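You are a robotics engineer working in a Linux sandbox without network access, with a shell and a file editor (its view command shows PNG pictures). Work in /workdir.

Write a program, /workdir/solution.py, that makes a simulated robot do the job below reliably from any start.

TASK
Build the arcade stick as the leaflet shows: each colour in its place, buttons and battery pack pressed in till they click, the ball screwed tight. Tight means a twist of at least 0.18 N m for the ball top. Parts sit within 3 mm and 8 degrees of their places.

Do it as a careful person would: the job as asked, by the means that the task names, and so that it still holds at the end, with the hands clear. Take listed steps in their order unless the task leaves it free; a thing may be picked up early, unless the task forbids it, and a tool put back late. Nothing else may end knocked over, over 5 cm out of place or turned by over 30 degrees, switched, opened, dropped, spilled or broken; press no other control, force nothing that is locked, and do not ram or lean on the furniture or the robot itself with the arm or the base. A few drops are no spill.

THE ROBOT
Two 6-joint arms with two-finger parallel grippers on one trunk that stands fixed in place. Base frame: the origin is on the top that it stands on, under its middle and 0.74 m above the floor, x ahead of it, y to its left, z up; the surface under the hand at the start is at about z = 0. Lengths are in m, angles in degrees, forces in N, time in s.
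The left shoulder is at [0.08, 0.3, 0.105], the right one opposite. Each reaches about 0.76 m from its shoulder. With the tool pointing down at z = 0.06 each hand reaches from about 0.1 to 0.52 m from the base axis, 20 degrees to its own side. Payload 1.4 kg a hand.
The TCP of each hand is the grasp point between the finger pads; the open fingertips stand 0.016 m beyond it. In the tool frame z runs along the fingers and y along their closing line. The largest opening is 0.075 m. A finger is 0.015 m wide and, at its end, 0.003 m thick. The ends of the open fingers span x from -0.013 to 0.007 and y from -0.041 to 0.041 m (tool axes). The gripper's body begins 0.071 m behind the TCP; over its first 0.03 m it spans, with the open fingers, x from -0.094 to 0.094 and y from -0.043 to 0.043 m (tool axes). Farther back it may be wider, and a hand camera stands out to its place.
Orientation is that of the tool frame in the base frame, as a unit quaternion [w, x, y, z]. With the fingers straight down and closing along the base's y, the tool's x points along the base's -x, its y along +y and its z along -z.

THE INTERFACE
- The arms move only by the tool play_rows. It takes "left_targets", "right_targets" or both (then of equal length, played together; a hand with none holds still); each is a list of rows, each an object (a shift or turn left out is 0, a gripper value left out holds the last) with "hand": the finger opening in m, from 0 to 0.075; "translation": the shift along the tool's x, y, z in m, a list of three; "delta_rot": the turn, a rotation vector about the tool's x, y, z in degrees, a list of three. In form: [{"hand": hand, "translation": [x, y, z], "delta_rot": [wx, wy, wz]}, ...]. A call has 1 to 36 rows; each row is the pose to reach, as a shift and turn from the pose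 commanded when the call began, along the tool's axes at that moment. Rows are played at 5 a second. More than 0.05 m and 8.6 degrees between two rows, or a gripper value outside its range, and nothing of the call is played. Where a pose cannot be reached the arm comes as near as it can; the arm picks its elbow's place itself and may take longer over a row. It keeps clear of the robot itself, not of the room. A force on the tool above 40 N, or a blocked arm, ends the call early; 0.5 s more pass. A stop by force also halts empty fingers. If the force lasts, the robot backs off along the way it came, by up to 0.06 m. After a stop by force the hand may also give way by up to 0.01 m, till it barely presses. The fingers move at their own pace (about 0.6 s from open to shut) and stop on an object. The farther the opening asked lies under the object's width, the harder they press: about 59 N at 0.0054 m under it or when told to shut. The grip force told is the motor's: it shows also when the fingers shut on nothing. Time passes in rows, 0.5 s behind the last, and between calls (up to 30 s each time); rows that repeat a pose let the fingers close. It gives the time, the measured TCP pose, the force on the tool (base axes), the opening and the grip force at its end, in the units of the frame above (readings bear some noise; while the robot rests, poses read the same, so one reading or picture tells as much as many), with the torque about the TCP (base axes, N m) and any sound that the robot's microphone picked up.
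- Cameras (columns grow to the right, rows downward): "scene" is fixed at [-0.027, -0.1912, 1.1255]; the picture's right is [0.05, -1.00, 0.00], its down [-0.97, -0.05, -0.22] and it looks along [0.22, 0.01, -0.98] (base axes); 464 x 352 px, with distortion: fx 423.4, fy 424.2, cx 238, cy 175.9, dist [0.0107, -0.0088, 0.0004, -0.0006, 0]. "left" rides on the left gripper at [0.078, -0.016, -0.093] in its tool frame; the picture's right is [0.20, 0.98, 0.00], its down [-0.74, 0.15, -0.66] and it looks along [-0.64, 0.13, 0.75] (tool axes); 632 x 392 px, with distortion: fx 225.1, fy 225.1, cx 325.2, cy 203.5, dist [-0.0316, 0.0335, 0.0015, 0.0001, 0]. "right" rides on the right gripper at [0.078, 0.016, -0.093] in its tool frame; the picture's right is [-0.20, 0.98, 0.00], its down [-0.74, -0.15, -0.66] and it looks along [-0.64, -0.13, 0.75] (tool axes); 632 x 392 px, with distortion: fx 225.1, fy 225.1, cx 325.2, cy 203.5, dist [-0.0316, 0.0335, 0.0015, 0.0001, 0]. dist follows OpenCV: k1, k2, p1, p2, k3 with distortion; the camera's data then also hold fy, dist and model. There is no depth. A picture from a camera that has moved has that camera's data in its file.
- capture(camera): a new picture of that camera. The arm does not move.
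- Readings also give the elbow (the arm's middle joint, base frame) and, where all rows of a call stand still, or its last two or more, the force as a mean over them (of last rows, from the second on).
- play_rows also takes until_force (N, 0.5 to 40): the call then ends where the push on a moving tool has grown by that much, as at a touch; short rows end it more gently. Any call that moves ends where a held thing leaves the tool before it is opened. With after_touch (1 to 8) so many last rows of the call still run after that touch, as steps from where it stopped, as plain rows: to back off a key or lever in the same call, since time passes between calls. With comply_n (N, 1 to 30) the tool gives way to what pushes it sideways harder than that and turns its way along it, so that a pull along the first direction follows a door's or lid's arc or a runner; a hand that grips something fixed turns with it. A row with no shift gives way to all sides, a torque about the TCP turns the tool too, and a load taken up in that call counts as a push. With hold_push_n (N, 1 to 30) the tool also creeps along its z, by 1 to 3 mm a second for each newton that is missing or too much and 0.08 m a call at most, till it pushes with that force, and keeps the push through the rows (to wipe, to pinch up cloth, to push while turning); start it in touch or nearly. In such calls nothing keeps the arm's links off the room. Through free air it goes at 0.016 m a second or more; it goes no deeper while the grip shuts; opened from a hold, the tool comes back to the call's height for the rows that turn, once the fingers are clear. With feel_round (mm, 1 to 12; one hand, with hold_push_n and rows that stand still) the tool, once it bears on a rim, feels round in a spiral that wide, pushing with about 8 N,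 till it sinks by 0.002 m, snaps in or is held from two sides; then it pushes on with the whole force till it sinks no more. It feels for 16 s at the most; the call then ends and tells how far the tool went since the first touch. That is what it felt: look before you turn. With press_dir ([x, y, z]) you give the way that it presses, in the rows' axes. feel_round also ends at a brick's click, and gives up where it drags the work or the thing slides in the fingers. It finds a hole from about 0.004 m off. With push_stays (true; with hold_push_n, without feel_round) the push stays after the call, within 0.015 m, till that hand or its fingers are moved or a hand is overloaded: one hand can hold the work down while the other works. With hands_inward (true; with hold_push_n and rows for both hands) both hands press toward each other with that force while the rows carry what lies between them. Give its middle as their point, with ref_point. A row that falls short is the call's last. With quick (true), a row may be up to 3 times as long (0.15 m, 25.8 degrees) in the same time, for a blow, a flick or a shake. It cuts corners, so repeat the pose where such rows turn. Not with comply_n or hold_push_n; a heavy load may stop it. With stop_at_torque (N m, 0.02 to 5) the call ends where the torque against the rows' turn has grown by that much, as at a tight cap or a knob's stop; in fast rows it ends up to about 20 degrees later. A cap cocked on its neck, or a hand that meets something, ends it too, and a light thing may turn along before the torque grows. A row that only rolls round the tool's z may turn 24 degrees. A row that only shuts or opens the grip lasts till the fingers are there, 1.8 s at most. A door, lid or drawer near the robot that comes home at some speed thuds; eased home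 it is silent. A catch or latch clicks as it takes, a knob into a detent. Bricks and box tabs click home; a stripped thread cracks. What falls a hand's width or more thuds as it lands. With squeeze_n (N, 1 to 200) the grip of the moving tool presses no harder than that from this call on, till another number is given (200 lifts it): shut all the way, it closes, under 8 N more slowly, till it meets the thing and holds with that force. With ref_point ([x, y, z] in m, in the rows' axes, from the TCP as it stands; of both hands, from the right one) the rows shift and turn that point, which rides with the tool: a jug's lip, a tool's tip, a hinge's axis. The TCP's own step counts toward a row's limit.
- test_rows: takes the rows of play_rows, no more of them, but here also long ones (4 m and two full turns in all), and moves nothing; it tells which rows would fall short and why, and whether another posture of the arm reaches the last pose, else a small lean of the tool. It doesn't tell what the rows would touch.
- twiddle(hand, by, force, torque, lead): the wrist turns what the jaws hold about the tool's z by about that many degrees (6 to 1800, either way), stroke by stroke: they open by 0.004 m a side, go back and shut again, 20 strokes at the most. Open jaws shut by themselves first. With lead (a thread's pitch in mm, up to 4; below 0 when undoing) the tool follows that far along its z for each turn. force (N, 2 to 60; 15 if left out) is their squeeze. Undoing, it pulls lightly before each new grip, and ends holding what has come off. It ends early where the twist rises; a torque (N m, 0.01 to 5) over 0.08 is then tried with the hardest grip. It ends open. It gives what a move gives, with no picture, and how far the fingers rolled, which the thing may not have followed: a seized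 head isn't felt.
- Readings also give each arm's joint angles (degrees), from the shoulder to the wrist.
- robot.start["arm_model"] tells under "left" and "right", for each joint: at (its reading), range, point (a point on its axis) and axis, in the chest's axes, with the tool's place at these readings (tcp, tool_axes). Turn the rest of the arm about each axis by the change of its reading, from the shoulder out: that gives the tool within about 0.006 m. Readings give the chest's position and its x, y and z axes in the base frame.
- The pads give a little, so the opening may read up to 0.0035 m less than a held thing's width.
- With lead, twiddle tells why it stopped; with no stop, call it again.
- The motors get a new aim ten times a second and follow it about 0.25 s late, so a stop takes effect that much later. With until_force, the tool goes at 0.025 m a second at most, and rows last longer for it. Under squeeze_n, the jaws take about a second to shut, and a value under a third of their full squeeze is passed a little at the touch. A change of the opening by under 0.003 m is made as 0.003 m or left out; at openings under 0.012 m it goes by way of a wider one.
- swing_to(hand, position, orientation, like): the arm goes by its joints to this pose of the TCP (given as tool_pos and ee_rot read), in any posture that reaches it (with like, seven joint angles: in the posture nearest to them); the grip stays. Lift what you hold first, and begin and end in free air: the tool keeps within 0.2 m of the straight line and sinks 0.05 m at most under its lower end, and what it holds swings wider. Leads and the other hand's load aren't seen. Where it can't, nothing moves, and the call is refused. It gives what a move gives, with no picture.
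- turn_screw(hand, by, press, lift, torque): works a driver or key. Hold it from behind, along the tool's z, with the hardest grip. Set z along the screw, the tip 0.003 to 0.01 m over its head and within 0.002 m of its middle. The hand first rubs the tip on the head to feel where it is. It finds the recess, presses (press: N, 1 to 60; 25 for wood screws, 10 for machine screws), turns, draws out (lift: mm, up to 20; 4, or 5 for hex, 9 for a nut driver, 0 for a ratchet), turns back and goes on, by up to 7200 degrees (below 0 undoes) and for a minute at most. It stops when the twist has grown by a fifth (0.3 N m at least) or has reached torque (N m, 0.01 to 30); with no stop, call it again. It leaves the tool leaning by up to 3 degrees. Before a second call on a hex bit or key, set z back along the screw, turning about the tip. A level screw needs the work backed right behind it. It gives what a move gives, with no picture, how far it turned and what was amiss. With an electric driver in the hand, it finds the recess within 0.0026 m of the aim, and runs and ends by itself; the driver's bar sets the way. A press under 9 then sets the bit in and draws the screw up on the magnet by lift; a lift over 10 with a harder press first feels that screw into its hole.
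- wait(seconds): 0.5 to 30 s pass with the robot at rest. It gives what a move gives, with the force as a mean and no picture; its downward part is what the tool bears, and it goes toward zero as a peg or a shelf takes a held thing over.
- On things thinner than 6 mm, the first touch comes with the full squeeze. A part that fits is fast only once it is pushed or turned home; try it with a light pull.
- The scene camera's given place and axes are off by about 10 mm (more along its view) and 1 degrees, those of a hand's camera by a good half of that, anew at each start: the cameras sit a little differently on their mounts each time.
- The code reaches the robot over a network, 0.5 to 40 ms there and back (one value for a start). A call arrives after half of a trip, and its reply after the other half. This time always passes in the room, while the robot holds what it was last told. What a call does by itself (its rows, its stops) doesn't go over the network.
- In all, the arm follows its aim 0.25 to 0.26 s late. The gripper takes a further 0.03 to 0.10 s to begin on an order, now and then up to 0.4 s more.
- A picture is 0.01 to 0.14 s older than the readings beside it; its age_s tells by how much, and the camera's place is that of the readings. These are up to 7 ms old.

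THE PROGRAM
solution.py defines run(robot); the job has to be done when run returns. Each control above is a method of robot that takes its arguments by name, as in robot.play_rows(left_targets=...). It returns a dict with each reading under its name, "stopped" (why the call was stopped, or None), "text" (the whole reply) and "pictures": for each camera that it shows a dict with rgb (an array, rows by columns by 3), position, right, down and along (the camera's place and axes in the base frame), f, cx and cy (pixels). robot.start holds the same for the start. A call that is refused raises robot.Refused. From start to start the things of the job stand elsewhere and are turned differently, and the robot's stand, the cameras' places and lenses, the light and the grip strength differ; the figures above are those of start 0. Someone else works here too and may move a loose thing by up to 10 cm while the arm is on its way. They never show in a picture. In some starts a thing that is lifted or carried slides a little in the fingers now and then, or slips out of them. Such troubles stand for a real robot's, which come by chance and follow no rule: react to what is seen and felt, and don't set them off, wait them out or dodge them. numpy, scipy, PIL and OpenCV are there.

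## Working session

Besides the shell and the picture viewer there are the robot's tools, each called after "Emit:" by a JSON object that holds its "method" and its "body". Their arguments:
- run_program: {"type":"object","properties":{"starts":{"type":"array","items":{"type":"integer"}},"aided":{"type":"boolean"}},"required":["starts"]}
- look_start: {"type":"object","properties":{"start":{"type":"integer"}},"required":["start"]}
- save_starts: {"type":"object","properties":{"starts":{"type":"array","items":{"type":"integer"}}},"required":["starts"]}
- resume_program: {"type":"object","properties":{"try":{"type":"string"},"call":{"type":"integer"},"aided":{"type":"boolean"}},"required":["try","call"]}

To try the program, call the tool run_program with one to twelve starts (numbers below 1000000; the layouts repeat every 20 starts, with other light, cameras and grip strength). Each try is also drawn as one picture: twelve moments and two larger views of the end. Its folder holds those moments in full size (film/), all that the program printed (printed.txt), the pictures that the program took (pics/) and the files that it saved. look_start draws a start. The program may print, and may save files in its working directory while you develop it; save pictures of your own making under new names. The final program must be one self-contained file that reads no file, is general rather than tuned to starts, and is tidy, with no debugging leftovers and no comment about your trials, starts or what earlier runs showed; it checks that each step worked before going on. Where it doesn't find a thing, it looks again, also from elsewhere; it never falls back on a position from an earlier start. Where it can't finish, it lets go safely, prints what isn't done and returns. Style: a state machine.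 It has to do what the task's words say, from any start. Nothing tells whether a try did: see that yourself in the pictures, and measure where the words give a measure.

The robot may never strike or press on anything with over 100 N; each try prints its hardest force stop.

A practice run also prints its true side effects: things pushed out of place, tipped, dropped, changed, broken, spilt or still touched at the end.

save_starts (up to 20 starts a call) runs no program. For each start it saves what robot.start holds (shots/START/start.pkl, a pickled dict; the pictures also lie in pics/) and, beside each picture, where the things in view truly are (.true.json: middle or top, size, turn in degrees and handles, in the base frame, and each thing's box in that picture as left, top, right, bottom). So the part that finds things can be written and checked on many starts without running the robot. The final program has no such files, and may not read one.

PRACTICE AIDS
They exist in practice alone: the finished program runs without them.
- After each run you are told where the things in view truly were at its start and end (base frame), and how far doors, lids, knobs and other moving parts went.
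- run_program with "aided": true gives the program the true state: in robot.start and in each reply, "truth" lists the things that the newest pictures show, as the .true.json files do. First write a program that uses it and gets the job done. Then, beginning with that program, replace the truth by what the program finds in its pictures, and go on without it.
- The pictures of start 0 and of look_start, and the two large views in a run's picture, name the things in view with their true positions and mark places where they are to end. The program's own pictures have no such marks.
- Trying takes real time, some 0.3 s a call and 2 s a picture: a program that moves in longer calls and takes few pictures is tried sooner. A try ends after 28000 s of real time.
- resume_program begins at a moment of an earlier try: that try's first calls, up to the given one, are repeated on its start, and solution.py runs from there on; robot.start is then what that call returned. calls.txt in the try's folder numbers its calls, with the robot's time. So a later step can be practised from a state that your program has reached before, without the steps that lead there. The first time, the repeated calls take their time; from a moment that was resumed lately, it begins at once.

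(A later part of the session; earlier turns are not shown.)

Emit:
{"method": "run_program", "body": {"starts": [10,0,1,13], "aided": true}}

```text
start 10: the program ran to its end; ended at 271 s after 191 calls; force stops 0; side effects: none; picture: runs/012_start10/film.png
truly, at the start (base frame, m): arcade stick case middle [0.263, -0.042, 0.044], turned -87.0 degrees; dust cover middle [0.315, 0.162, 0.004], turned -71.0 degrees; lever sleeve middle [0.321, 0.269, 0.011], turned -81.0 degrees; red arcade button middle [0.245, -0.243, 0.014], turned -92.0 degrees; yellow arcade button middle [0.099, 0.126, 0.014], turned -113.0 degrees; green arcade button middle [0.241, -0.299, 0.014], turned -98.0 degrees; blue arcade button middle [0.182, 0.209, 0.014], turned -117.0 degrees; orange arcade button middle [0.118, -0.171, 0.014], turned -61.0 degrees; white arcade button middle [0.372, 0.247, 0.014], turned -76.0 degrees; purple arcade button middle [0.256, 0.216, 0.014], turned -84.0 degrees; pink arcade button middle [0.177, -0.242, 0.014], turned -95.0 degrees; small black button middle [0.353, -0.241, 0.014], turned -106.0 degrees; small black button middle [0.315, -0.34, 0.014], turned -70.0 degrees; battery pack middle [0.386, -0.316, 0.016], turned -105.0 degrees; ball top middle [0.393, 0.186, 0.016], turned -113.0 degrees; folded white t-shirt middle [0.294, 0.42, 0.031], turned -89.0 degrees
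truly, at the end (base frame, m): arcade stick case middle [0.263, -0.042, 0.044], turned -87.0 degrees; dust cover middle [0.315, 0.162, 0.004], turned -71.0 degrees; lever sleeve middle [0.321, 0.269, 0.011], turned -81.0 degrees; red arcade button middle [0.267, -0.03, 0.046], turned 52.0 degrees; yellow arcade button middle [0.279, -0.073, 0.046], turned 2.0 degrees; green arcade button middle [0.282, -0.117, 0.046], turned 6.0 degrees; blue arcade button middle [0.182, 0.209, 0.014], turned -117.0 degrees; orange arcade button middle [0.118, -0.171, 0.014], turned -61.0 degrees; white arcade button middle [0.372, 0.247, 0.014], turned -76.0 degrees; purple arcade button middle [0.256, 0.216, 0.014], turned -84.0 degrees; pink arcade button middle [0.177, -0.242, 0.014], turned -95.0 degrees; small black button middle [0.353, -0.241, 0.014], turned -106.0 degrees; small black button middle [0.315, -0.34, 0.014], turned -70.0 degrees; battery pack middle [0.386, -0.316, 0.016], turned -105.0 degrees; ball top middle [0.393, 0.186, 0.016], turned -113.0 degrees; folded white t-shirt middle [0.294, 0.42, 0.031], turned -89.0 degrees
RECOVER  191
END calls 191 pics 41 real 283 sim 270.2

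start 0: the program ran to its end; ended at 527 s after 476 calls; force stops 0; side effects: none; picture: runs/012_start0/film.png
truly, at the start (base frame, m): arcade stick case middle [0.211, -0.311, 0.044], turned -89.0 degrees; dust cover middle [0.346, -0.24, 0.004], turned -60.0 degrees; lever sleeve middle [0.386, -0.121, 0.011], turned -85.0 degrees; red arcade button middle [0.266, -0.523, 0.014], turned -98.0 degrees; yellow arcade button middle [0.173, -0.068, 0.014], turned -67.0 degrees; green arcade button middle [0.268, -0.648, 0.014], turned -116.0 degrees; blue arcade button middle [0.171, -0.125, 0.014], turned -88.0 degrees; orange arcade button middle [0.135, -0.615, 0.014], turned -91.0 degrees; white arcade button middle [0.245, -0.069, 0.014], turned -91.0 degrees; purple arcade button middle [0.257, -0.121, 0.014], turned -98.0 degrees; pink arcade button middle [0.074, -0.482, 0.014], turned -112.0 degrees; small black button middle [0.269, -0.589, 0.014], turned -85.0 degrees; small black button middle [0.319, -0.572, 0.014], turned -72.0 degrees; battery pack middle [0.373, -0.557, 0.016], turned -94.0 degrees; ball top middle [0.385, -0.044, 0.016], turned -97.0 degrees; leaflet middle [0.541, -0.339, 0.133], turned -95.0 degrees
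truly, at the end (base frame, m): arcade stick case middle [0.211, -0.311, 0.044], turned -89.0 degrees; dust cover middle [0.346, -0.24, 0.004], turned -60.0 degrees; lever sleeve middle [0.386, -0.121, 0.011], turned -85.0 degrees; red arcade button middle [0.215, -0.299, 0.046], turned 13.0 degrees; yellow arcade button middle [0.226, -0.343, 0.046], turned -46.0 degrees; green arcade button middle [0.227, -0.387, 0.046], turned -65.0 degrees; blue arcade button middle [0.221, -0.431, 0.046], turned -86.0 degrees; orange arcade button middle [0.169, -0.3, 0.046], turned -160.0 degrees; white arcade button middle [0.245, -0.069, 0.014], turned -91.0 degrees; purple arcade button middle [0.181, -0.388, 0.046], turned -178.0 degrees; pink arcade button middle [0.065, -0.524, 0.015], turned 103.0 degrees; small black button middle [0.269, -0.589, 0.014], turned -85.0 degrees; small black button middle [0.319, -0.572, 0.014], turned -72.0 degrees; battery pack middle [0.373, -0.557, 0.016], turned -94.0 degrees; ball top middle [0.385, -0.044, 0.016], turned -97.0 degrees; folded white t-shirt middle [0.294, 0.12, 0.031], turned -89.0 degrees
RECOVER  476
END calls 476 pics 107 real 488 sim 526.9

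start 1: the program ran to its end; ended at 415 s after 234 calls; force stops 0; side effects: none; picture: runs/012_start1/film.png
truly, at the start (base frame, m): arcade stick case middle [0.255, -0.221, 0.044], turned -89.0 degrees; dust cover middle [0.26, 0.029, 0.004], turned -91.0 degrees; lever sleeve middle [0.368, 0.018, 0.011], turned -115.0 degrees; red arcade button middle [0.261, -0.442, 0.014], turned -93.0 degrees; yellow arcade button middle [0.143, 0.051, 0.014], turned -89.0 degrees; green arcade button middle [0.261, -0.524, 0.014], turned -93.0 degrees; blue arcade button middle [0.094, -0.144, 0.014], turned -104.0 degrees; white arcade button middle [0.202, 0.057, 0.014], turned -69.0 degrees; purple arcade button middle [0.381, -0.128, 0.014], turned -89.0 degrees; small black button middle [0.379, -0.418, 0.014], turned -95.0 degrees; small black button middle [0.381, -0.495, 0.014], turned -55.0 degrees; battery pack middle [0.473, -0.441, 0.016], turned -59.0 degrees; ball top middle [0.395, -0.063, 0.016], turned -73.0 degrees; folded white t-shirt middle [0.294, 0.22, 0.031], turned -89.0 degrees; folded yellow t-shirt middle [0.286, 0.212, 0.01], turned -91.0 degrees; leaflet middle [0.563, -0.133, 0.133], turned -91.0 degrees
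truly, at the end (base frame, m): arcade stick case middle [0.255, -0.221, 0.044], turned -89.0 degrees; dust cover middle [0.26, 0.029, 0.004], turned -91.0 degrees; lever sleeve middle [0.368, 0.018, 0.011], turned -115.0 degrees; red arcade button middle [0.261, -0.442, 0.014], turned -93.0 degrees; yellow arcade button middle [0.27, -0.253, 0.046], turned -180.0 degrees; green arcade button middle [0.27, -0.297, 0.046], turned -2.0 degrees; blue arcade button middle [0.094, -0.144, 0.014], turned -104.0 degrees; purple arcade button middle [0.381, -0.128, 0.014], turned -89.0 degrees; small black button middle [0.379, -0.418, 0.014], turned -95.0 degrees; small black button middle [0.381, -0.495, 0.014], turned -55.0 degrees; battery pack middle [0.473, -0.441, 0.016], turned -59.0 degrees; ball top middle [0.395, -0.063, 0.016], turned -73.0 degrees; folded white t-shirt middle [0.294, 0.22, 0.031], turned -89.0 degrees; folded yellow t-shirt middle [0.286, 0.212, 0.01], turned -91.0 degrees; leaflet middle [0.563, -0.133, 0.133], turned -91.0 degrees
RECOVER  234
END calls 234 pics 64 real 381 sim 414.4

start 13: the program ran to its end; ended at 147 s after 98 calls; force stops 0; side effects: none; picture: runs/012_start13/film.png
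truly, at the start (base frame, m): arcade stick case middle [0.298, -0.038, 0.044], turned -86.0 degrees; dust cover middle [0.312, 0.181, 0.004], turned -69.0 degrees; lever sleeve middle [0.384, 0.182, 0.011], turned -64.0 degrees; red arcade button middle [0.275, -0.234, 0.014], turned -92.0 degrees; yellow arcade button middle [0.13, 0.17, 0.014], turned -121.0 degrees; green arcade button middle [0.379, -0.319, 0.014], turned -97.0 degrees; blue arcade button middle [0.066, 0.145, 0.014], turned -78.0 degrees; orange arcade button middle [0.173, -0.325, 0.014], turned -90.0 degrees; white arcade button middle [0.212, 0.249, 0.014], turned -99.0 degrees; purple arcade button middle [0.223, 0.192, 0.014], turned -75.0 degrees; pink arcade button middle [0.167, -0.237, 0.014], turned -120.0 degrees; small black button middle [0.382, -0.231, 0.014], turned -87.0 degrees; small black button middle [0.325, -0.245, 0.014], turned -100.0 degrees; battery pack middle [0.465, -0.266, 0.016], turned -89.0 degrees; ball top middle [0.377, 0.233, 0.016], turned -69.0 degrees; folded white t-shirt middle [0.294, 0.42, 0.031], turned -89.0 degrees
truly, at the end (base frame, m): arcade stick case middle [0.298, -0.038, 0.044], turned -86.0 degrees; dust cover middle [0.312, 0.181, 0.004], turned -69.0 degrees; lever sleeve middle [0.384, 0.182, 0.011], turned -64.0 degrees; red arcade button middle [0.301, -0.025, 0.046], turned -49.0 degrees; yellow arcade button middle [0.13, 0.17, 0.014], turned -121.0 degrees; green arcade button middle [0.379, -0.319, 0.014], turned -97.0 degrees; blue arcade button middle [0.066, 0.145, 0.014], turned -78.0 degrees; white arcade button middle [0.212, 0.249, 0.014], turned -99.0 degrees; purple arcade button middle [0.223, 0.192, 0.014],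 turned -75.0 degrees; pink arcade button middle [0.167, -0.237, 0.014], turned -120.0 degrees; small black button middle [0.382, -0.231, 0.014], turned -87.0 degrees; small black button middle [0.325, -0.245, 0.014], turned -100.0 degrees; battery pack middle [0.465, -0.266, 0.016], turned -89.0 degrees; ball top middle [0.377, 0.233, 0.016], turned -69.0 degrees; leaflet middle [0.559, -0.001, 0.133], turned -86.0 degrees; folded white t-shirt middle [0.294, 0.42, 0.031], turned -89.0 degrees
RECOVER  98
END calls 98 pics 25 real 171 sim 145.6
```

```bash
cd /workdir; ls; wc -l src/*.py; cat mk.sh; cat src/s1.py src/s2.py
```

```text
S.py
ba1.pkl
ba1.py
ba2.py
base.py
cal.pkl
chk.py
dims.py
dl.py
e1.py
e2.py
e3.py
e4.py
ed.py
fr.py
lay.py
mk.sh
pics
runs
sc.py
shots
show.py
solution.py
src
start0
t.py
v
vis0.py
   43 src/dev.py
  139 src/s1.py
  141 src/s2.py
  372 src/s3.py
  233 src/s4.py
   79 src/s5.py
  172 src/s6.py
  132 src/s7.py
  295 src/s8.py
   30 src/x1.py
   16 src/x2.py
   75 src/x3.py
   16 src/x4.py
 1743 total
#!/bin/bash
# usage: mk.sh [extra files...]  -> S.py (library) and solution.py (with harness)
cd /workdir; cat src/s[0-9].py > S.py; [ -f src/tmp.py ] && cat src/tmp.py >> S.py
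cat S.py "$@" src/dev.py > solution.py; python -c "import solution"
"""Builds the arcade stick: buttons, battery pack, dust cover, sleeve and ball top.

Lengths are in metres, angles in degrees, poses are 4 x 4 matrices in the base frame.
"""
import functools
import itertools
from dataclasses import dataclass

import cv2
import numpy as np
from scipy import ndimage
from scipy.optimize import least_squares
from scipy.spatial.transform import Rotation

MM = 0.001


# ---------------------------------------------------------------- geometry

def shift(x=0.0, y=0.0, z=0.0):
    pose = np.eye(4)
    pose[:3, 3] = x, y, z
    return pose


def turn(axis, degrees):
    i, j = {"x": (1, 2), "y": (2, 0), "z": (0, 1)}[axis]
    pose = np.eye(4)
    pose[i, i] = pose[j, j] = np.cos(np.radians(degrees))
    pose[j, i] = np.sin(np.radians(degrees))
    pose[i, j] = -pose[j, i]
    return pose


def inv(pose):
    return np.linalg.inv(pose)


def carry(pose, points):
    return points @ pose[:3, :3].T + pose[:3, 3]


def from_step(step):
    """Pose from a shift and a rotation vector."""
    pose = shift(*step[:3])
    pose[:3, :3] = cv2.Rodrigues(np.radians(np.asarray(step[3:], float)))[0]
    return pose


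def to_step(pose):
    return np.r_[pose[:3, 3], Rotation.from_matrix(pose[:3, :3]).as_rotvec(degrees=True)]


def yaw_of(pose):
    return np.degrees(np.arctan2(pose[1, 0], pose[0, 0]))


def tilt_of(pose):
    return np.degrees(np.arccos(np.clip(pose[2, 2], -1, 1)))


def level(pose, height):
    """A pose stood upright at a height."""
    return shift(*pose[:2, 3], height) @ turn("z", yaw_of(pose))


def wrap(degrees, period=360):
    return (degrees + period / 2) % period - period / 2


def apart(a, b):
    """Level distance between two poses."""
    return np.hypot(*(a[:2, 3] - b[:2, 3]))


DOWN = turn("y", 180)
SIDES = {"left": -1, "right": 1}
UPPER_ARM, FOREARM, WRIST, ELBOW_CRANK = 0.264, 0.2523, 0.074, 13.77
FLANGE_TO_TCP = shift(0.044, 0, 0.1663)
JOINT_LOW = np.array([-148, -88, 20, -87, 2, -117])
JOINT_HIGH = np.array([173, 118, 175, 87, 178, 117])


def foot(side):
    return shift(0.06, -0.3 * side, 0.105)


def links(side, q):
    """Frames of the shoulder, the elbow, the two wrist joints and the TCP."""
    shoulder = foot(side) @ turn("z", side * q[0]) @ shift(0.02) @ turn("y", q[1])
    elbow = shoulder @ shift(z=UPPER_ARM) @ turn("y", q[2] - ELBOW_CRANK)
    wrist = elbow @ shift(z=FOREARM) @ turn("y", q[3] + ELBOW_CRANK)
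    flange = wrist @ shift(z=WRIST) @ turn("x", side * (q[4] - 90)) @ turn("z", side * q[5])
    return shoulder, elbow, wrist, flange, flange @ FLANGE_TO_TCP


def forward(side, q):
    return links(side, q)[-1]


def stance_of(side, tool):
    """A TCP pose as the flange's place, its pitch, and its lean and roll in the wrist."""
    flange = tool @ inv(FLANGE_TO_TCP)
    x, y = flange[:2, 3] - foot(side)[:2, 3]
    m = turn("z", -np.degrees(np.arctan2(y, x))) @ flange
    angles = np.degrees([np.arctan2(m[0, 2], m[2, 2]) % (2 * np.pi), -np.arcsin(m[1, 2]), np.arctan2(m[1, 0], m[1, 1])])
    return np.r_[flange[:3, 3], angles]


def joints_at(side, stance):
    """Joint angles for a stance; beyond its reach the elbow comes out past its range."""
    x, y, z = stance[:3] - foot(side)[:3, 3]
    pitch, lean, roll = stance[3:]
    out, up = np.hypot(x, y) - 0.02 - WRIST * np.sin(np.radians(pitch)), z - WRIST * np.cos(np.radians(pitch))
    bend = np.arccos(np.clip((out ** 2 + up ** 2 - UPPER_ARM ** 2 - FOREARM ** 2) / (2 * UPPER_ARM * FOREARM), -1, 1))
    lift = np.degrees(np.arctan2(out, up) - np.arctan2(FOREARM * np.sin(bend), UPPER_ARM + FOREARM * np.cos(bend)))
    elbow = np.degrees(bend) + ELBOW_CRANK
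    return np.array([side * np.degrees(np.arctan2(y, x)), lift, elbow, pitch - lift - elbow, 90 + side * lean, side * roll])


def eased_joints(side, stance):
    """Joint angles for a stance, the hand pitched forward as far as the wrist's range demands."""
    stance = stance.copy()
    for _ in range(40):
        q = joints_at(side, stance)
        if q[3] < JOINT_HIGH[3] - 2 and q[2] > JOINT_LOW[2] + 8:
            break
        stance[3] -= 1
    return q


def inverse(side, tool):
    return joints_at(side, stance_of(side, tool))


def joint_room(q):
    """Degrees left to the nearest end of a joint's range."""
    return min((q - JOINT_LOW).min(), (JOINT_HIGH - q).min())


# ---------------------------------------------------------------- the kit and the gripper

def lathe(*profile, sides=40):
    """Corners of a convex turned body, from (radius, height) pairs in mm."""
    angle = np.linspace(0, 2 * np.pi, sides, endpoint=False)
    return np.vstack([np.c_[r * np.cos(angle), r * np.sin(angle), np.full(sides, z)] for r, z in profile]) * MM


def slab(length, width, corner, *heights):
    """Corners of a box with rounded upright edges, from sizes in mm."""
    rim = lathe((corner, 0), sides=24) @ turn("z", 7.5)[:3, :3].T
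    rim[:, :2] += np.sign(rim[:, :2]) * (np.array([length, width]) / 2 - corner) * MM
    return np.vstack([rim + [0, 0, z * MM] for z in heights])


@dataclass(frozen=True, eq=False)
class Kind:
    """Shape of a part and how to hold it; its frame is at the middle of its underside."""
    pieces: tuple       # convex pieces
    width: float        # between the jaws
    waist: float        # height at which the pads bear on it
    tips: float         # height of the fingertips on it
    sunk: float = 0.0   # depth of its underside below the panel when it is home

    @property
    def height(self):
        return max(piece[:, 2].max() for piece in self.pieces)

    @property
    def radius(self):
        return max(np.hypot(piece[:, 0], piece[:, 1]).max() for piece in self.pieces)

    def grasp(self, tilt=0):
        """Pose of the tool in the part's frame; it closes along the part's y and tilts about it."""
        tool = shift(z=self.waist) @ turn("y", tilt) @ DOWN @ shift(x=MM)
        return tool @ shift(z=(tip_height(tool) - self.tips) / np.cos(np.radians(tilt)))

    def turned(self, pose):
        """The poses in which the part looks the same."""
        return [pose @ turn("z", yaw) for yaw in range(0, 360, 180 if self is PACK else 10)]


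def button(body, flange, plunger):
    pieces = (lathe((body - 3.2, 0), (body, 7), (body, 14.5)),
              lathe((flange, 14.5), (flange, 18), (flange - 0.6, 19)),
              lathe((plunger, 18), (plunger, 26), (0.7 * plunger, 27.5), (0.3 * plunger, 28.5)))
    return Kind(pieces, 2 * flange * MM, 17 * MM, 10 * MM, 14.5 * MM)


BIG_BUTTON, SMALL_BUTTON = button(14.6, 17, 12.7), button(11.6, 14, 10)
PACK = Kind((slab(56, 30, 1, 0, 20), np.vstack([slab(62, 36, 1, 20, 30), slab(58, 32, 1, 32)])), 36 * MM, 25 * MM, 16 * MM, 20 * MM)
COVER = Kind((lathe((18, 0), (18, 8)),), 36 * MM, 5 * MM, 1 * MM)
SLEEVE = Kind((lathe((8.2, 0), (8.2, 22)),), 16.6 * MM, 12 * MM, 5 * MM, -8 * MM)
BALL = Kind((lathe(*[(17 * np.cos(a), 13.5 + 17 * np.sin(a)) for a in np.radians(np.arange(-50, 90, 10))]),),
            35 * MM, 13.5 * MM, 4 * MM, -35 * MM)

# The case's frame is at the middle of its panel, x to the player's right.
PANEL_HEIGHT, PANEL_THICKNESS = 46 * MM, 3 * MM
PANEL = slab(300, 180, 14, 0)
CASE_BODY = slab(304, 184, 14, 0, -PANEL_HEIGHT / MM)
SHAFT = (-95, -22)
SHAFT_LENGTH = 42 * MM
SHAFT_BODY = lathe((4.5, 0), (4.5, SHAFT_LENGTH / MM), sides=16) + np.r_[SHAFT, 0] * MM

# The leaflet's steps: name, kind, colour and place on the panel in mm.
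LEAFLET = (
    ("red button", BIG_BUTTON, "red", (-12, 4)),
    ("yellow button", BIG_BUTTON, "yellow", (32, 14)),
    ("green button", BIG_BUTTON, "green", (76, 14)),
    ("blue button", BIG_BUTTON, "blue", (120, 8)),
    ("orange button", BIG_BUTTON, "orange", (-12, -42)),
    ("white button", BIG_BUTTON, "white", (32, -32)),
    ("purple button", BIG_BUTTON, "purple", (76, -32)),
    ("pink button", BIG_BUTTON, "pink", (120, -38)),
    ("battery pack", PACK, "teal", (-75, 56)),
    ("select button", SMALL_BUTTON, "black", (62, 63)),
    ("start button", SMALL_BUTTON, "black", (108, 63)),
    ("dust cover", COVER, "white", SHAFT),
    ("sleeve", SLEEVE, "grey", SHAFT),
    ("ball top", BALL, "red", SHAFT),
)
HOLES = {BIG_BUTTON: lathe((15, 0), sides=24), SMALL_BUTTON: lathe((12, 0), sides=20), PACK: slab(57, 31, 0.5, 0)}


class Part:
    """One of the kit's parts and where it belongs."""

    def __init__(self, name, kind, colour, place):
        self.name, self.kind, self.colour = name, kind, colour
        self.home = shift(place[0] * MM, place[1] * MM, -kind.sunk)
        self.entry = self.home @ shift(z=kind.sunk + (0 if kind in HOLES else SHAFT_LENGTH))
        self.placed = self.done = False   # in its place; and pressed or screwed home as well
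        self.failures = 0


# One finger in the tool frame, y counted from its pad.
TIP = 16 * MM
FINGER = np.array([[7, 0, 16], [7, 2.35, 16], [7.75, 6.92, -11.5], [8.36, 18.4, -40],
                   [-5.15, -0.1, 16], [-41.3, 1.6, -25], [-5.15, 2.35, 16]]) * MM
FINGER_ROOT = np.array([[8, 0, -11.5], [8, 7, -11.5], [-29, 0, -11.5], [-29, 7, -11.5],
                        [10, -1, -58], [10, 26, -48], [10, 26, -58], [-75, 0, -62], [-75, 26, -62]]) * MM
PALM = np.array(list(itertools.product((-94, -8), (-58, 58), (-62, -130)))) * MM
CAMERA = np.array(list(itertools.product((55, 100), (-42, 42), (-78, -130)))) * MM
WRIST_MOTOR = np.array(list(itertools.product((-115, -80, -45), (-38, 0, 38), (WRIST / MM + 35,)))) * MM


def tip_height(tool):
    """Height of the lowest corner of the fingertips."""
    return carry(tool, FINGER[[0, 4]])[:, 2].min()


def with_tips_at(tool, height):
    return shift(z=height - tip_height(tool)) @ tool


@functools.lru_cache
def hand_points(opening):
    """Points on the underside of the hand, in the tool frame."""
    points = []
    for z, back, thick in ((16, -13, 3), (2, -20, 5), (-12, -32, 7), (-26, -45, 13), (-40, -60, 19), (-50, -75, 26)):
        across = np.linspace(back, 8, 2 + (8 - back) // 18)
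        points += itertools.product(across, [sign * (opening / MM / 2 + y) for sign in (-1, 1) for y in (0, thick)], [z])
    points += itertools.product(np.linspace(-96, -8, 5), np.linspace(-52, 52, 5), [-62])
    points += itertools.product(np.linspace(30, 98, 4), np.linspace(-32, 32, 3), [-71])
    return np.array(points) * MM


def fingers(opening):
    """Convex pieces of both fingers in the tool frame."""
    point = np.vstack([FINGER[[0, 1, 4, 6]], FINGER_ROOT[:4]])
    return [(piece + [0, opening / 2, 0]) * [1, sign, 1] for piece in (point, FINGER_ROOT) for sign in (-1, 1)]


def camera_mount(side):
    """Nominal pose of a hand's camera in its tool frame."""
    axes = np.array([[-0.2 * side, 0.98, 0], [-0.7395, -0.151 * side, -0.656], [-0.643, -0.1325 * side, 0.754]])
    pose = shift(0.0776, 0.016 * side, -0.0938)
    pose[:3, :3] = Rotation.from_matrix(axes.T).as_matrix()
    return pose
```

```bash
cd /workdir; cat src/s3.py
```

```text
# ---------------------------------------------------------------- pictures

NEUTRAL = (-0.16, 0.42)   # log(red / green) and log(blue / green) of a grey thing, the table's taken off
HUES = {"red": (-44, 8, 0.6), "pink": (8, 43, 0.36), "purple": (43, 85, 0.5), "blue": (105, 156, 0.45), "teal": (156, 200, 0.45),
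        "green": (200, 252, 0.55), "yellow": (262, 285, 1.15), "orange": (285, 316, 1.05)}


class View:
    """A picture, its colours divided by the table's, with the lens and the pose of its camera."""

    def __init__(self, picture, wood=None):
        self.focal = np.array([picture["f"], picture.get("fy", picture["f"])])
        self.centre = np.array([picture["cx"], picture["cy"]])
        self.dist = np.array(picture.get("dist", np.zeros(5)), float)
        self.pose = shift(*picture["position"])
        axes = np.array([picture["right"], picture["down"], picture["along"]], float)
        self.pose[:3, :3] = Rotation.from_matrix(axes.T).as_matrix()
        rgb = cv2.GaussianBlur(picture["rgb"].astype(np.float32), (0, 0), 0.7)
        self.wood = table_colour(rgb) if wood is None else wood
        self.rgb = rgb / self.wood
        self.hidden = np.zeros(rgb.shape[:2], np.uint8)

    def colours(self):
        """Masks of the table and of the kit's colours; white, grey and black share one."""
        r, g, b = np.moveaxis(cv2.GaussianBlur(self.rgb, (0, 0), 0.8) + 0.03, 2, 0)
        red, blue = np.log(r / g), np.log(b / g)
        hue, strength = np.degrees(np.arctan2(blue - NEUTRAL[1], red - NEUTRAL[0])), np.hypot(red - NEUTRAL[0], blue - NEUTRAL[1])
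        masks = {name: ((hue - low) % 360 < high - low) & (strength > least) for name, (low, high, least) in HUES.items()}
        masks["wood"] = (red > -0.09) & (red < 0.22) & (blue > -0.6) & (blue < 0.15) & (g > 0.28)
        masks["plain"] = ((strength < 0.3) | ((g < 0.28) & (strength < 0.7))) & ~masks["wood"]
        return masks

    def table(self):
        """Mask of the wider stretches of wood."""
        mask = cv2.morphologyEx((self.colours["wood"] & (self.hidden == 0)).astype(np.uint8), cv2.MORPH_OPEN, disc(2))
        _, labels, stats, _ = cv2.connectedComponentsWithStats(mask)
        return (stats[:, cv2.CC_STAT_AREA] > 1200)[labels] & (mask > 0)

    def pixels(self, points):
        """Pixels of points in the camera's frame; those behind it land far outside."""
        depth = np.maximum(points[..., 2], 1e-3)
        x, y = points[..., 0] / depth, points[..., 1] / depth
        k1, k2, p1, p2, k3 = self.dist
        r2 = np.minimum(x * x + y * y, 3.5)
        gain = 1 + r2 * (k1 + r2 * (k2 + r2 * k3))
        xy = np.clip(x * y, -2, 2)
        bent = np.stack([x * gain + 2 * p1 * xy + p2 * (r2 + 2 * np.minimum(x * x, r2)),
                         y * gain + 2 * p2 * xy + p1 * (r2 + 2 * np.minimum(y * y, r2))], -1)
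        return np.clip(bent * self.focal + self.centre, -4000, 4000)

    def project(self, points):
        return self.pixels(carry(inv(self.pose), points))

    def on_level(self, pixel, height):
        """Where the ray of a pixel meets a level plane, or None."""
        lens = np.array([[self.focal[0], 0, self.centre[0]], [0, self.focal[1], self.centre[1]], [0, 0, 1]])
        ray = self.pose[:3, :3] @ np.r_[cv2.undistortPoints(np.array([[pixel]], float), lens, self.dist).ravel(), 1]
        if ray[2] > -0.2 * np.linalg.norm(ray):
            return None
        return self.pose[:3, 3] + ray * (height - self.pose[2, 3]) / ray[2]

    def covered(self, pieces, grow=0):
        """Mask of convex pieces given in the camera's frame."""
        mask = np.zeros_like(self.hidden)
        for piece in pieces:
            if piece[:, 2].min() > 0.01:
                hull = cv2.convexHull(self.pixels(piece).astype(np.float32))
                cv2.fillConvexPoly(mask, np.round(hull * 16).astype(np.int32), 1, shift=4)
        return cv2.dilate(mask, disc(grow)) if grow else mask


def disc(radius):
    return cv2.getStructuringElement(cv2.MORPH_ELLIPSE, (2 * radius + 1,) * 2)


def sample(image, pixels, outside=None):
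    """Values of an image at an array of pixels; beyond its rim the given value, else the rim's."""
    flat = pixels.reshape(-1, 2).astype(np.float32)
    grid = np.pad(flat, ((0, -len(flat) % 256 + 256), (0, 0))).reshape(-1, 256, 2)
    values = cv2.remap(image, grid, None, cv2.INTER_NEAREST if image.dtype == np.uint8 else cv2.INTER_LINEAR,
                       borderMode=cv2.BORDER_REPLICATE if outside is None else cv2.BORDER_CONSTANT, borderValue=outside or 0)
    return values.reshape((-1,) + image.shape[2:])[:len(flat)].reshape(pixels.shape[:-1] + image.shape[2:])


def table_colour(rgb):
    """The usual colour of the wooden top: the commonest of the picture's warm colours."""
    pixels = rgb[::3, ::3].reshape(-1, 3) + 1
    warmth, redness = np.log(pixels[:, 0] / pixels[:, 2]), np.log(pixels[:, 0] / pixels[:, 1])
    wooden = (warmth > 0.5) & (warmth < 1.5) & (redness > 0.08) & (redness < 0.5) & (pixels[:, 1] > 50)
    return np.median(pixels[wooden] if wooden.sum() > 200 else pixels, axis=0).astype(np.float32)


# ---------------------------------------------------------------- fitting outlines
# An outline is an array of edge points, each with four vectors: its place, the way along the edge,
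# the way out of the thing, and the mix of colours that is higher inside than outside.

DARK = -np.ones(3) / 3
NOT_RED = np.array([-1.0, 0, 0])
TONES = {"red": (0.55, -0.65, -0.1), "yellow": (0.25, 0.3, -0.7), "green": (-0.8, 0.55, 0), "blue": (-0.75, 0, 0.45),
         "orange": (0.55, -0.1, -0.6), "purple": (0, -0.8, 0.5), "pink": (0.1, -0.75, 0.65), "teal": (-0.8, 0.35, 0.15),
         "white": (-0.45, 0, 0.8), "grey": (-1, 0, 0.6), "black": DARK}


def edge(start, end, count, outward, tone):
    places = start + np.outer((np.arange(count) + 0.5) / count, end - start)
    return np.stack(np.broadcast_arrays(places, end - start, outward, tone), 1)


def loop(corners, spacing, tone):
    """Evenly spread edge points round a convex polygon."""
    sides = np.roll(corners, -1, 0) - corners
    lengths = np.linalg.norm(sides, axis=1)
    ends = np.cumsum(lengths)
    along = np.linspace(0, ends[-1], max(12, int(ends[-1] / spacing)), endpoint=False)
    side = np.searchsorted(ends, along, side="right")
    places = corners[side] + sides[side] * (1 - (ends[side] - along) / lengths[side])[:, None]
    return np.stack(np.broadcast_arrays(places, sides[side], places - corners.mean(0), tone), 1)


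def silhouette(pose, piece, spacing, tone):
    """Outline of a convex piece at a pose in the camera's frame."""
    seen = carry(pose, piece)
    if seen[:, 2].min() < 0.01:
        return np.zeros((0, 4, 3))
    hull = cv2.convexHull((1000 * seen[:, :2] / seen[:, 2:]).astype(np.float32), returnPoints=False)
    return loop(piece[hull.ravel()], spacing, tone)


def in_picture(view, pose, outline, pieces):
    """The visible points of an outline, with their pixels and outward normals."""
    places, along, outward = (outline[:, i] for i in range(3))
    pixels = view.pixels(carry(pose, places))
    along, outward = (view.pixels(carry(pose, places + 1e-4 * way / np.linalg.norm(way, axis=1)[:, None])) - pixels
                      for way in (along, outward))
    normals = along[:, ::-1] * [1, -1] / (np.linalg.norm(along, axis=1)[:, None] + 1e-12)
    normals *= np.sign((normals * outward).sum(1))[:, None]
    visible = (sample(view.hidden, pixels + 3 * normals, 1) == 0) & (sample(view.hidden, pixels - 3 * normals, 1) == 0)
    if pieces:
        visible &= sample(view.covered([carry(pose, piece) for piece in pieces]), pixels + 2 * normals) == 0
    return outline[visible], pixels[visible], normals[visible]


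def nearest_edges(view, pixels, normals, tones, reach):
    """Offset along each normal to the most telling edge, and whether there is one."""
    step = 0.5 if reach < 7 else 1.0
    offsets = np.arange(-reach - 4 * step, reach + 4.5 * step, step)
    beside = np.array([-1.0, 0, 1])[:, None] * (normals[:, None, None, ::-1] * [1, -1])
    profiles = sample(view.rgb, pixels[:, None, None] + offsets[:, None, None] * normals[:, None, None] + beside).mean(2)
    drop = -ndimage.gaussian_filter1d((profiles * tones[:, None]).sum(2), 1.3, axis=1, order=1, mode="nearest") / step
    before, here, after, offsets = drop[:, 2:-4], drop[:, 3:-3], drop[:, 4:-2], offsets[3:-3]
    peaks = np.where((here >= before) & (here >= after) & (here > 0.01), here, 0)
    best = (np.sqrt(peaks) * np.exp(-0.5 * (offsets / reach) ** 2)).argmax(1)
    a, b, c, peak = (values[np.arange(len(best)), best] for values in (before, here, after, peaks))
    return offsets[best] + step * np.clip((a - c) / (2 * (a - 2 * b + c) - 1e-9), -1, 1), peak > 0


@dataclass
class Fit:
    pose: np.ndarray    # in the camera's frame
    hits: int           # outline points that lie on an edge of the picture
    share: float        # their share of the visible ones
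    doubt: np.ndarray   # standard error of each degree of freedom


def fit_outline(sights, expected, leeway, reaches, start=None):
    """Pose in the camera's frame that lays outlines on the edges of pictures.

    sights: pairs of a view and a function that gives the outline and the hiding pieces at a pose.
    leeway: how far the pose may well differ from the expected one, along and about its own axes.
    """
    pose = expected if start is None else start
    leeway, nudges = np.asarray(leeway, float), np.diag([1e-5] * 3 + [1e-2] * 3)
    stiffness, misses, seen = np.diag(leeway ** -2), np.zeros(0), 0
    for reach in reaches:
        matches, seen = [], 0
        for view, model in sights:
            outline, pixels, normals = in_picture(view, pose, *model(pose))
            if len(outline):
                offsets, found = nearest_edges(view, pixels, normals, outline[:, 3], reach)
                matches.append((view, outline[found, 0], (pixels + offsets[:, None] * normals)[found], normals[found]))
                seen += len(outline)
        if not matches:
            return Fit(pose, 0, 0.0, leeway)

        def miss(trial):
            return np.concatenate([((view.pixels(carry(trial, places)) - targets) * normals).sum(1)
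                                   for view, places, targets, normals in matches])

        misses = miss(pose)
        slopes = np.stack([(miss(pose @ from_step(nudge)) - misses) / nudge.sum() for nudge in nudges], 1)
        off, step = to_step(inv(expected) @ pose), np.zeros(6)
        for scale in reach * np.array([0.6, 0.4, 0.25, 0.25]):
            weights = 1 / (1 + ((misses + slopes @ step) / scale) ** 2) / (0.5 + scale) ** 2
            stiffness = slopes.T @ (slopes * weights[:, None]) + np.diag(leeway ** -2)
            step = -np.linalg.solve(stiffness, slopes.T @ (weights * misses) + off / leeway ** 2)
        pose = pose @ from_step(step)
        misses = miss(pose)
    hits = int((np.abs(misses) < 0.9).sum())
    return Fit(pose, hits, hits / max(seen, 1), np.sqrt(np.diag(np.linalg.inv(stiffness))))


def likely_poses(sights, expected, spans, counts, gap, how_many):
    """The poses of a grid round the expected one where the outlines show the best contrast."""
    axes = [np.linspace(-span, span, count) if count > 1 else [0.0] for span, count in zip(spans, counts)]
    steps = np.array(list(itertools.product(*axes)))
    poses = np.tile(np.eye(4), (len(steps), 1, 1))
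    poses[:, :3, :3], poses[:, :3, 3] = Rotation.from_rotvec(steps[:, 3:], degrees=True).as_matrix(), steps[:, :3]
    poses = (expected @ poses).astype(np.float32)
    score = np.zeros(len(poses))
    for view, model in sights:
        outline, _, normals = in_picture(view, expected, *model(expected))
        every = 1 + len(outline) // 150
        outline, normals = outline[::every], normals[::every]
        smooth = cv2.GaussianBlur(view.rgb, (0, 0), gap / 2.5)
        pixels = view.pixels(outline[:, 0].astype(np.float32) @ poses[:, :3, :3].transpose(0, 2, 1) + poses[:, None, :3, 3])
        inner, outer = sample(smooth, pixels - gap * normals), sample(smooth, pixels + gap * normals)
        score += np.tanh(((inner - outer) * outline[:, 3]).sum(2) / 0.12).sum(1)
    grid = score.reshape(counts)
    score[(grid < ndimage.maximum_filter(grid, 3)).ravel()] = -np.inf
    return [poses[i].astype(float) for i in np.argsort(-score)[:how_many]]


def finger_model(side, opening):
    """The edges of both fingers that stand out against what lies beyond them."""
    lines = []
    for sign in (-1, 1):
        corners = (FINGER + [0, opening / 2, 0]) * [1, sign, 1]
        spans = [(0, 1, 0.2, 0.8, 2, (0, 0, 1)), (1, 2, 0.05, 0.85, 8, (0, sign, 0)), (2, 3, 0.1, 0.9, 10, (0, sign, 0))]
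        if opening / 2 - 0.016 * sign * side > 0.008 and opening > 0.03:
            spans += [(0, 4, 0.15, 0.85, 4, (0, 0, 1)), (4, 5, 0.05, 0.85, 14, (0, -sign, 0))]
        for a, b, begin, end, count, outward in spans:
            way = corners[b] - corners[a]
            lines.append(edge(corners[a] + begin * way, corners[a] + end * way, count, np.array(outward, float), DARK))
    outline = np.vstack(lines)
    return lambda pose: (outline, [])


def part_model(kind, colour):
    spacing = min(2 * MM, kind.radius / 7)
    return lambda pose: (np.vstack([silhouette(pose, piece, spacing, np.array(TONES[colour])) for piece in kind.pieces]), kind.pieces)


def case_model(parts):
    """The panel's rim, its open holes and the coloured parts that sit in it."""
    rim = loop(PANEL, 8 * MM, NOT_RED)
    holes, seated = [], []
    for part in parts:
        if part.placed:
            pieces = part.kind.pieces[1:] if part.kind in HOLES else part.kind.pieces
            seated += [(carry(part.home, piece), part.colour) for piece in pieces]
        elif part.kind in HOLES:
            holes.append(loop(HOLES[part.kind] + np.r_[part.home[:2, 3], 0], 4 * MM, DARK))

    def model(pose):
        lower = rim.copy()
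        facing = np.cross(rim[:, 1], inv(pose)[:3, 3] - rim[:, 0])[:, 2] < 0
        lower[facing, 0, 2] -= PANEL_THICKNESS
        bright = [silhouette(pose, piece, 5 * MM, np.array(TONES[colour])) for piece, colour in seated if colour not in ("black", "grey")]
        return np.vstack([lower] + holes + bright), [piece for piece, _ in seated] + [SHAFT_BODY]

    return model


def fit_mount(side, views):
    """Pose of a hand's camera in its tool frame, from the fingers in pictures given with their openings."""
    sights = [(view, finger_model(side, opening)) for view, opening in views]
    for view, _ in views:
        view.hidden[:] = 0
    nominal = inv(camera_mount(side))
    starts = likely_poses(sights[:4], nominal, [0.018] * 3 + [0] * 3, [21] * 3 + [1] * 3, 3, 4)
    fits = [fit_outline(sights, nominal, [0.01] * 3 + [0.25] * 3, (6, 4, 3, 2), start) for start in starts]
    return max(fits, key=lambda fit: fit.hits)


def fit_case(view, parts, case, wide):
    """Pose of the case in a hand's view, looked for close to the expected one or widely round it."""
    sights, expected = [(view, case_model(parts))], inv(view.pose) @ case
    leeway = [0.03] * 3 + [4] * 3
    if not wide:
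        return fit_outline(sights, expected, leeway, (10, 6, 4, 2.5, 2))
    starts = likely_poses(sights, expected, [0.05, 0.05, 0.015, 0, 0, 9], [21, 21, 3, 1, 1, 7], 5, 6)
    fits = [fit_outline(sights, expected, leeway, (16, 12, 9, 6, 4, 2.5, 2), start) for start in starts]
    return max(fits, key=lambda fit: fit.hits)


@dataclass(eq=False)
class Sighting:
    kind: Kind
    colour: str
    pose: np.ndarray
    score: float      # how well the part explains the picture, from 0 to 1
    distance: float   # from the camera

    @property
    def worth(self):
        return self.score / (0.1 + self.distance)


def family(colour):
    return colour if colour in HUES else "plain"


def judge(view, kind, colour, fit, least_shown=0.7):
    """How well a fitted part explains the picture, from 0 to 1, and the share of wood round it."""
    mask = view.covered([carry(fit.pose, piece) for piece in kind.pieces])
    shown = view.hidden == 0
    inside, ring = (cv2.erode(mask, disc(2)) > 0) & shown, (cv2.dilate(mask, disc(5)) > cv2.dilate(mask, disc(2))) & shown
    if inside.sum() < 15 or ring.sum() < 15 or fit.hits < 10:
        return 0.0, 0.0
    if mask[[0, -1]].any() or mask[:, [0, -1]].any() or shown[mask > 0].mean() < least_shown:
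        return 0.0, 0.0
    own = view.colours[family(colour)]
    low, high = {"white": (0.6, 9), "grey": (0.25, 1.3), "black": (0, 0.6)}.get(colour, (0, 9))
    fill = own[inside].mean() * (low < np.percentile(view.rgb[inside, 1], 70) < high)
    return fit.share * min(1, fill / 0.6), view.colours["wood"][ring].mean()


def fit_standing(view, kind, colour, pose, reaches=(8, 5, 3, 2), rise=0.002):
    """Fits a part that stands near a pose, its height in doubt by the given rise."""
    leeway = [0.01, 0.01, rise, 0.01, 0.01, 15 if kind is PACK else 0.01]
    return fit_outline([(view, part_model(kind, colour))], inv(view.pose) @ pose, leeway, reaches)


def locate(view, kind, colour, place, span):
    """Pose of a part that stands within a span of a place and at its height, or None."""
    count = 1 + 2 * round(span / (2 * MM))
    starts = likely_poses([(view, part_model(kind, colour))], inv(view.pose) @ place, [span, span, 0, 0, 0, 16],
                          [count, count, 1, 1, 1, 9 if kind is PACK else 1], 2.5, 3)
    fits = [fit_standing(view, kind, colour, view.pose @ start, (4, 3, 2), 1e-4) for start in starts]
    scores = [judge(view, kind, colour, fit, 0.25)[0] for fit in fits]
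    best = max(range(len(fits)), key=lambda index: scores[index] * fits[index].hits)
    print("   locate", np.round(scores, 2), [fit.hits for fit in fits], mm((view.pose @ fits[best].pose - place)[:3, 3]))  #D
    return level(view.pose @ fits[best].pose, place[2, 3]) if scores[best] > 0.35 else None


def detect(view, wanted, ignore):
    """Sightings of the wanted (kind, colour) pairs on the table; ignore masks what is known to be no loose part."""
    found = []
    for name in {family(colour) for _, colour in wanted}:
        mask = cv2.morphologyEx((view.colours[name] & (view.hidden == 0) & ~ignore).astype(np.uint8), cv2.MORPH_CLOSE, disc(2))
        count, labels, stats, middles = cv2.connectedComponentsWithStats(cv2.morphologyEx(mask, cv2.MORPH_OPEN, disc(2)))
        for index in range(1, count):
            rivals = []
            for kind, colour in (pair for pair in wanted if family(pair[1]) == name):
                place = view.on_level(middles[index], 0.55 * kind.height)
                if place is None or np.linalg.norm(place - view.pose[:3, 3]) > 0.45:
                    continue
                for yaw in range(0, 180, 30) if kind is PACK else (0,):
                    pose = shift(*place[:2]) @ turn("z", yaw)
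                    area = view.covered([carry(inv(view.pose) @ pose, piece) for piece in kind.pieces]).sum()
                    if 0.3 * area < stats[index, cv2.CC_STAT_AREA] < 1.5 * area:
                        fit = fit_standing(view, kind, colour, pose)
                        score, wood = judge(view, kind, colour, fit)
                        pose = view.pose @ fit.pose
                        rivals.append(Sighting(kind, colour, pose, score * min(1, wood / 0.6) * (abs(pose[2, 3]) < 0.008), np.linalg.norm(fit.pose[:3, 3])))
            if rivals:
                best = max(rivals, key=lambda rival: rival.score)
                best.margin = best.score - max([rival.score for rival in rivals if rival.kind is not best.kind], default=0)
                found.append(best)
    return found



def is_gone(view, thing):
    """Whether a view shows bare table where a part was seen."""
    pose = inv(view.pose) @ thing.pose
    mask = view.covered([carry(pose, piece) for piece in thing.kind.pieces], 3) > 0
    if np.linalg.norm(pose[:3, 3]) > 0.35 or mask[[0, -1]].any() or mask[:, [0, -1]].any() or not mask.any():
        return False
    return (view.colours["wood"] & (view.hidden == 0))[mask].mean() > 0.85
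```

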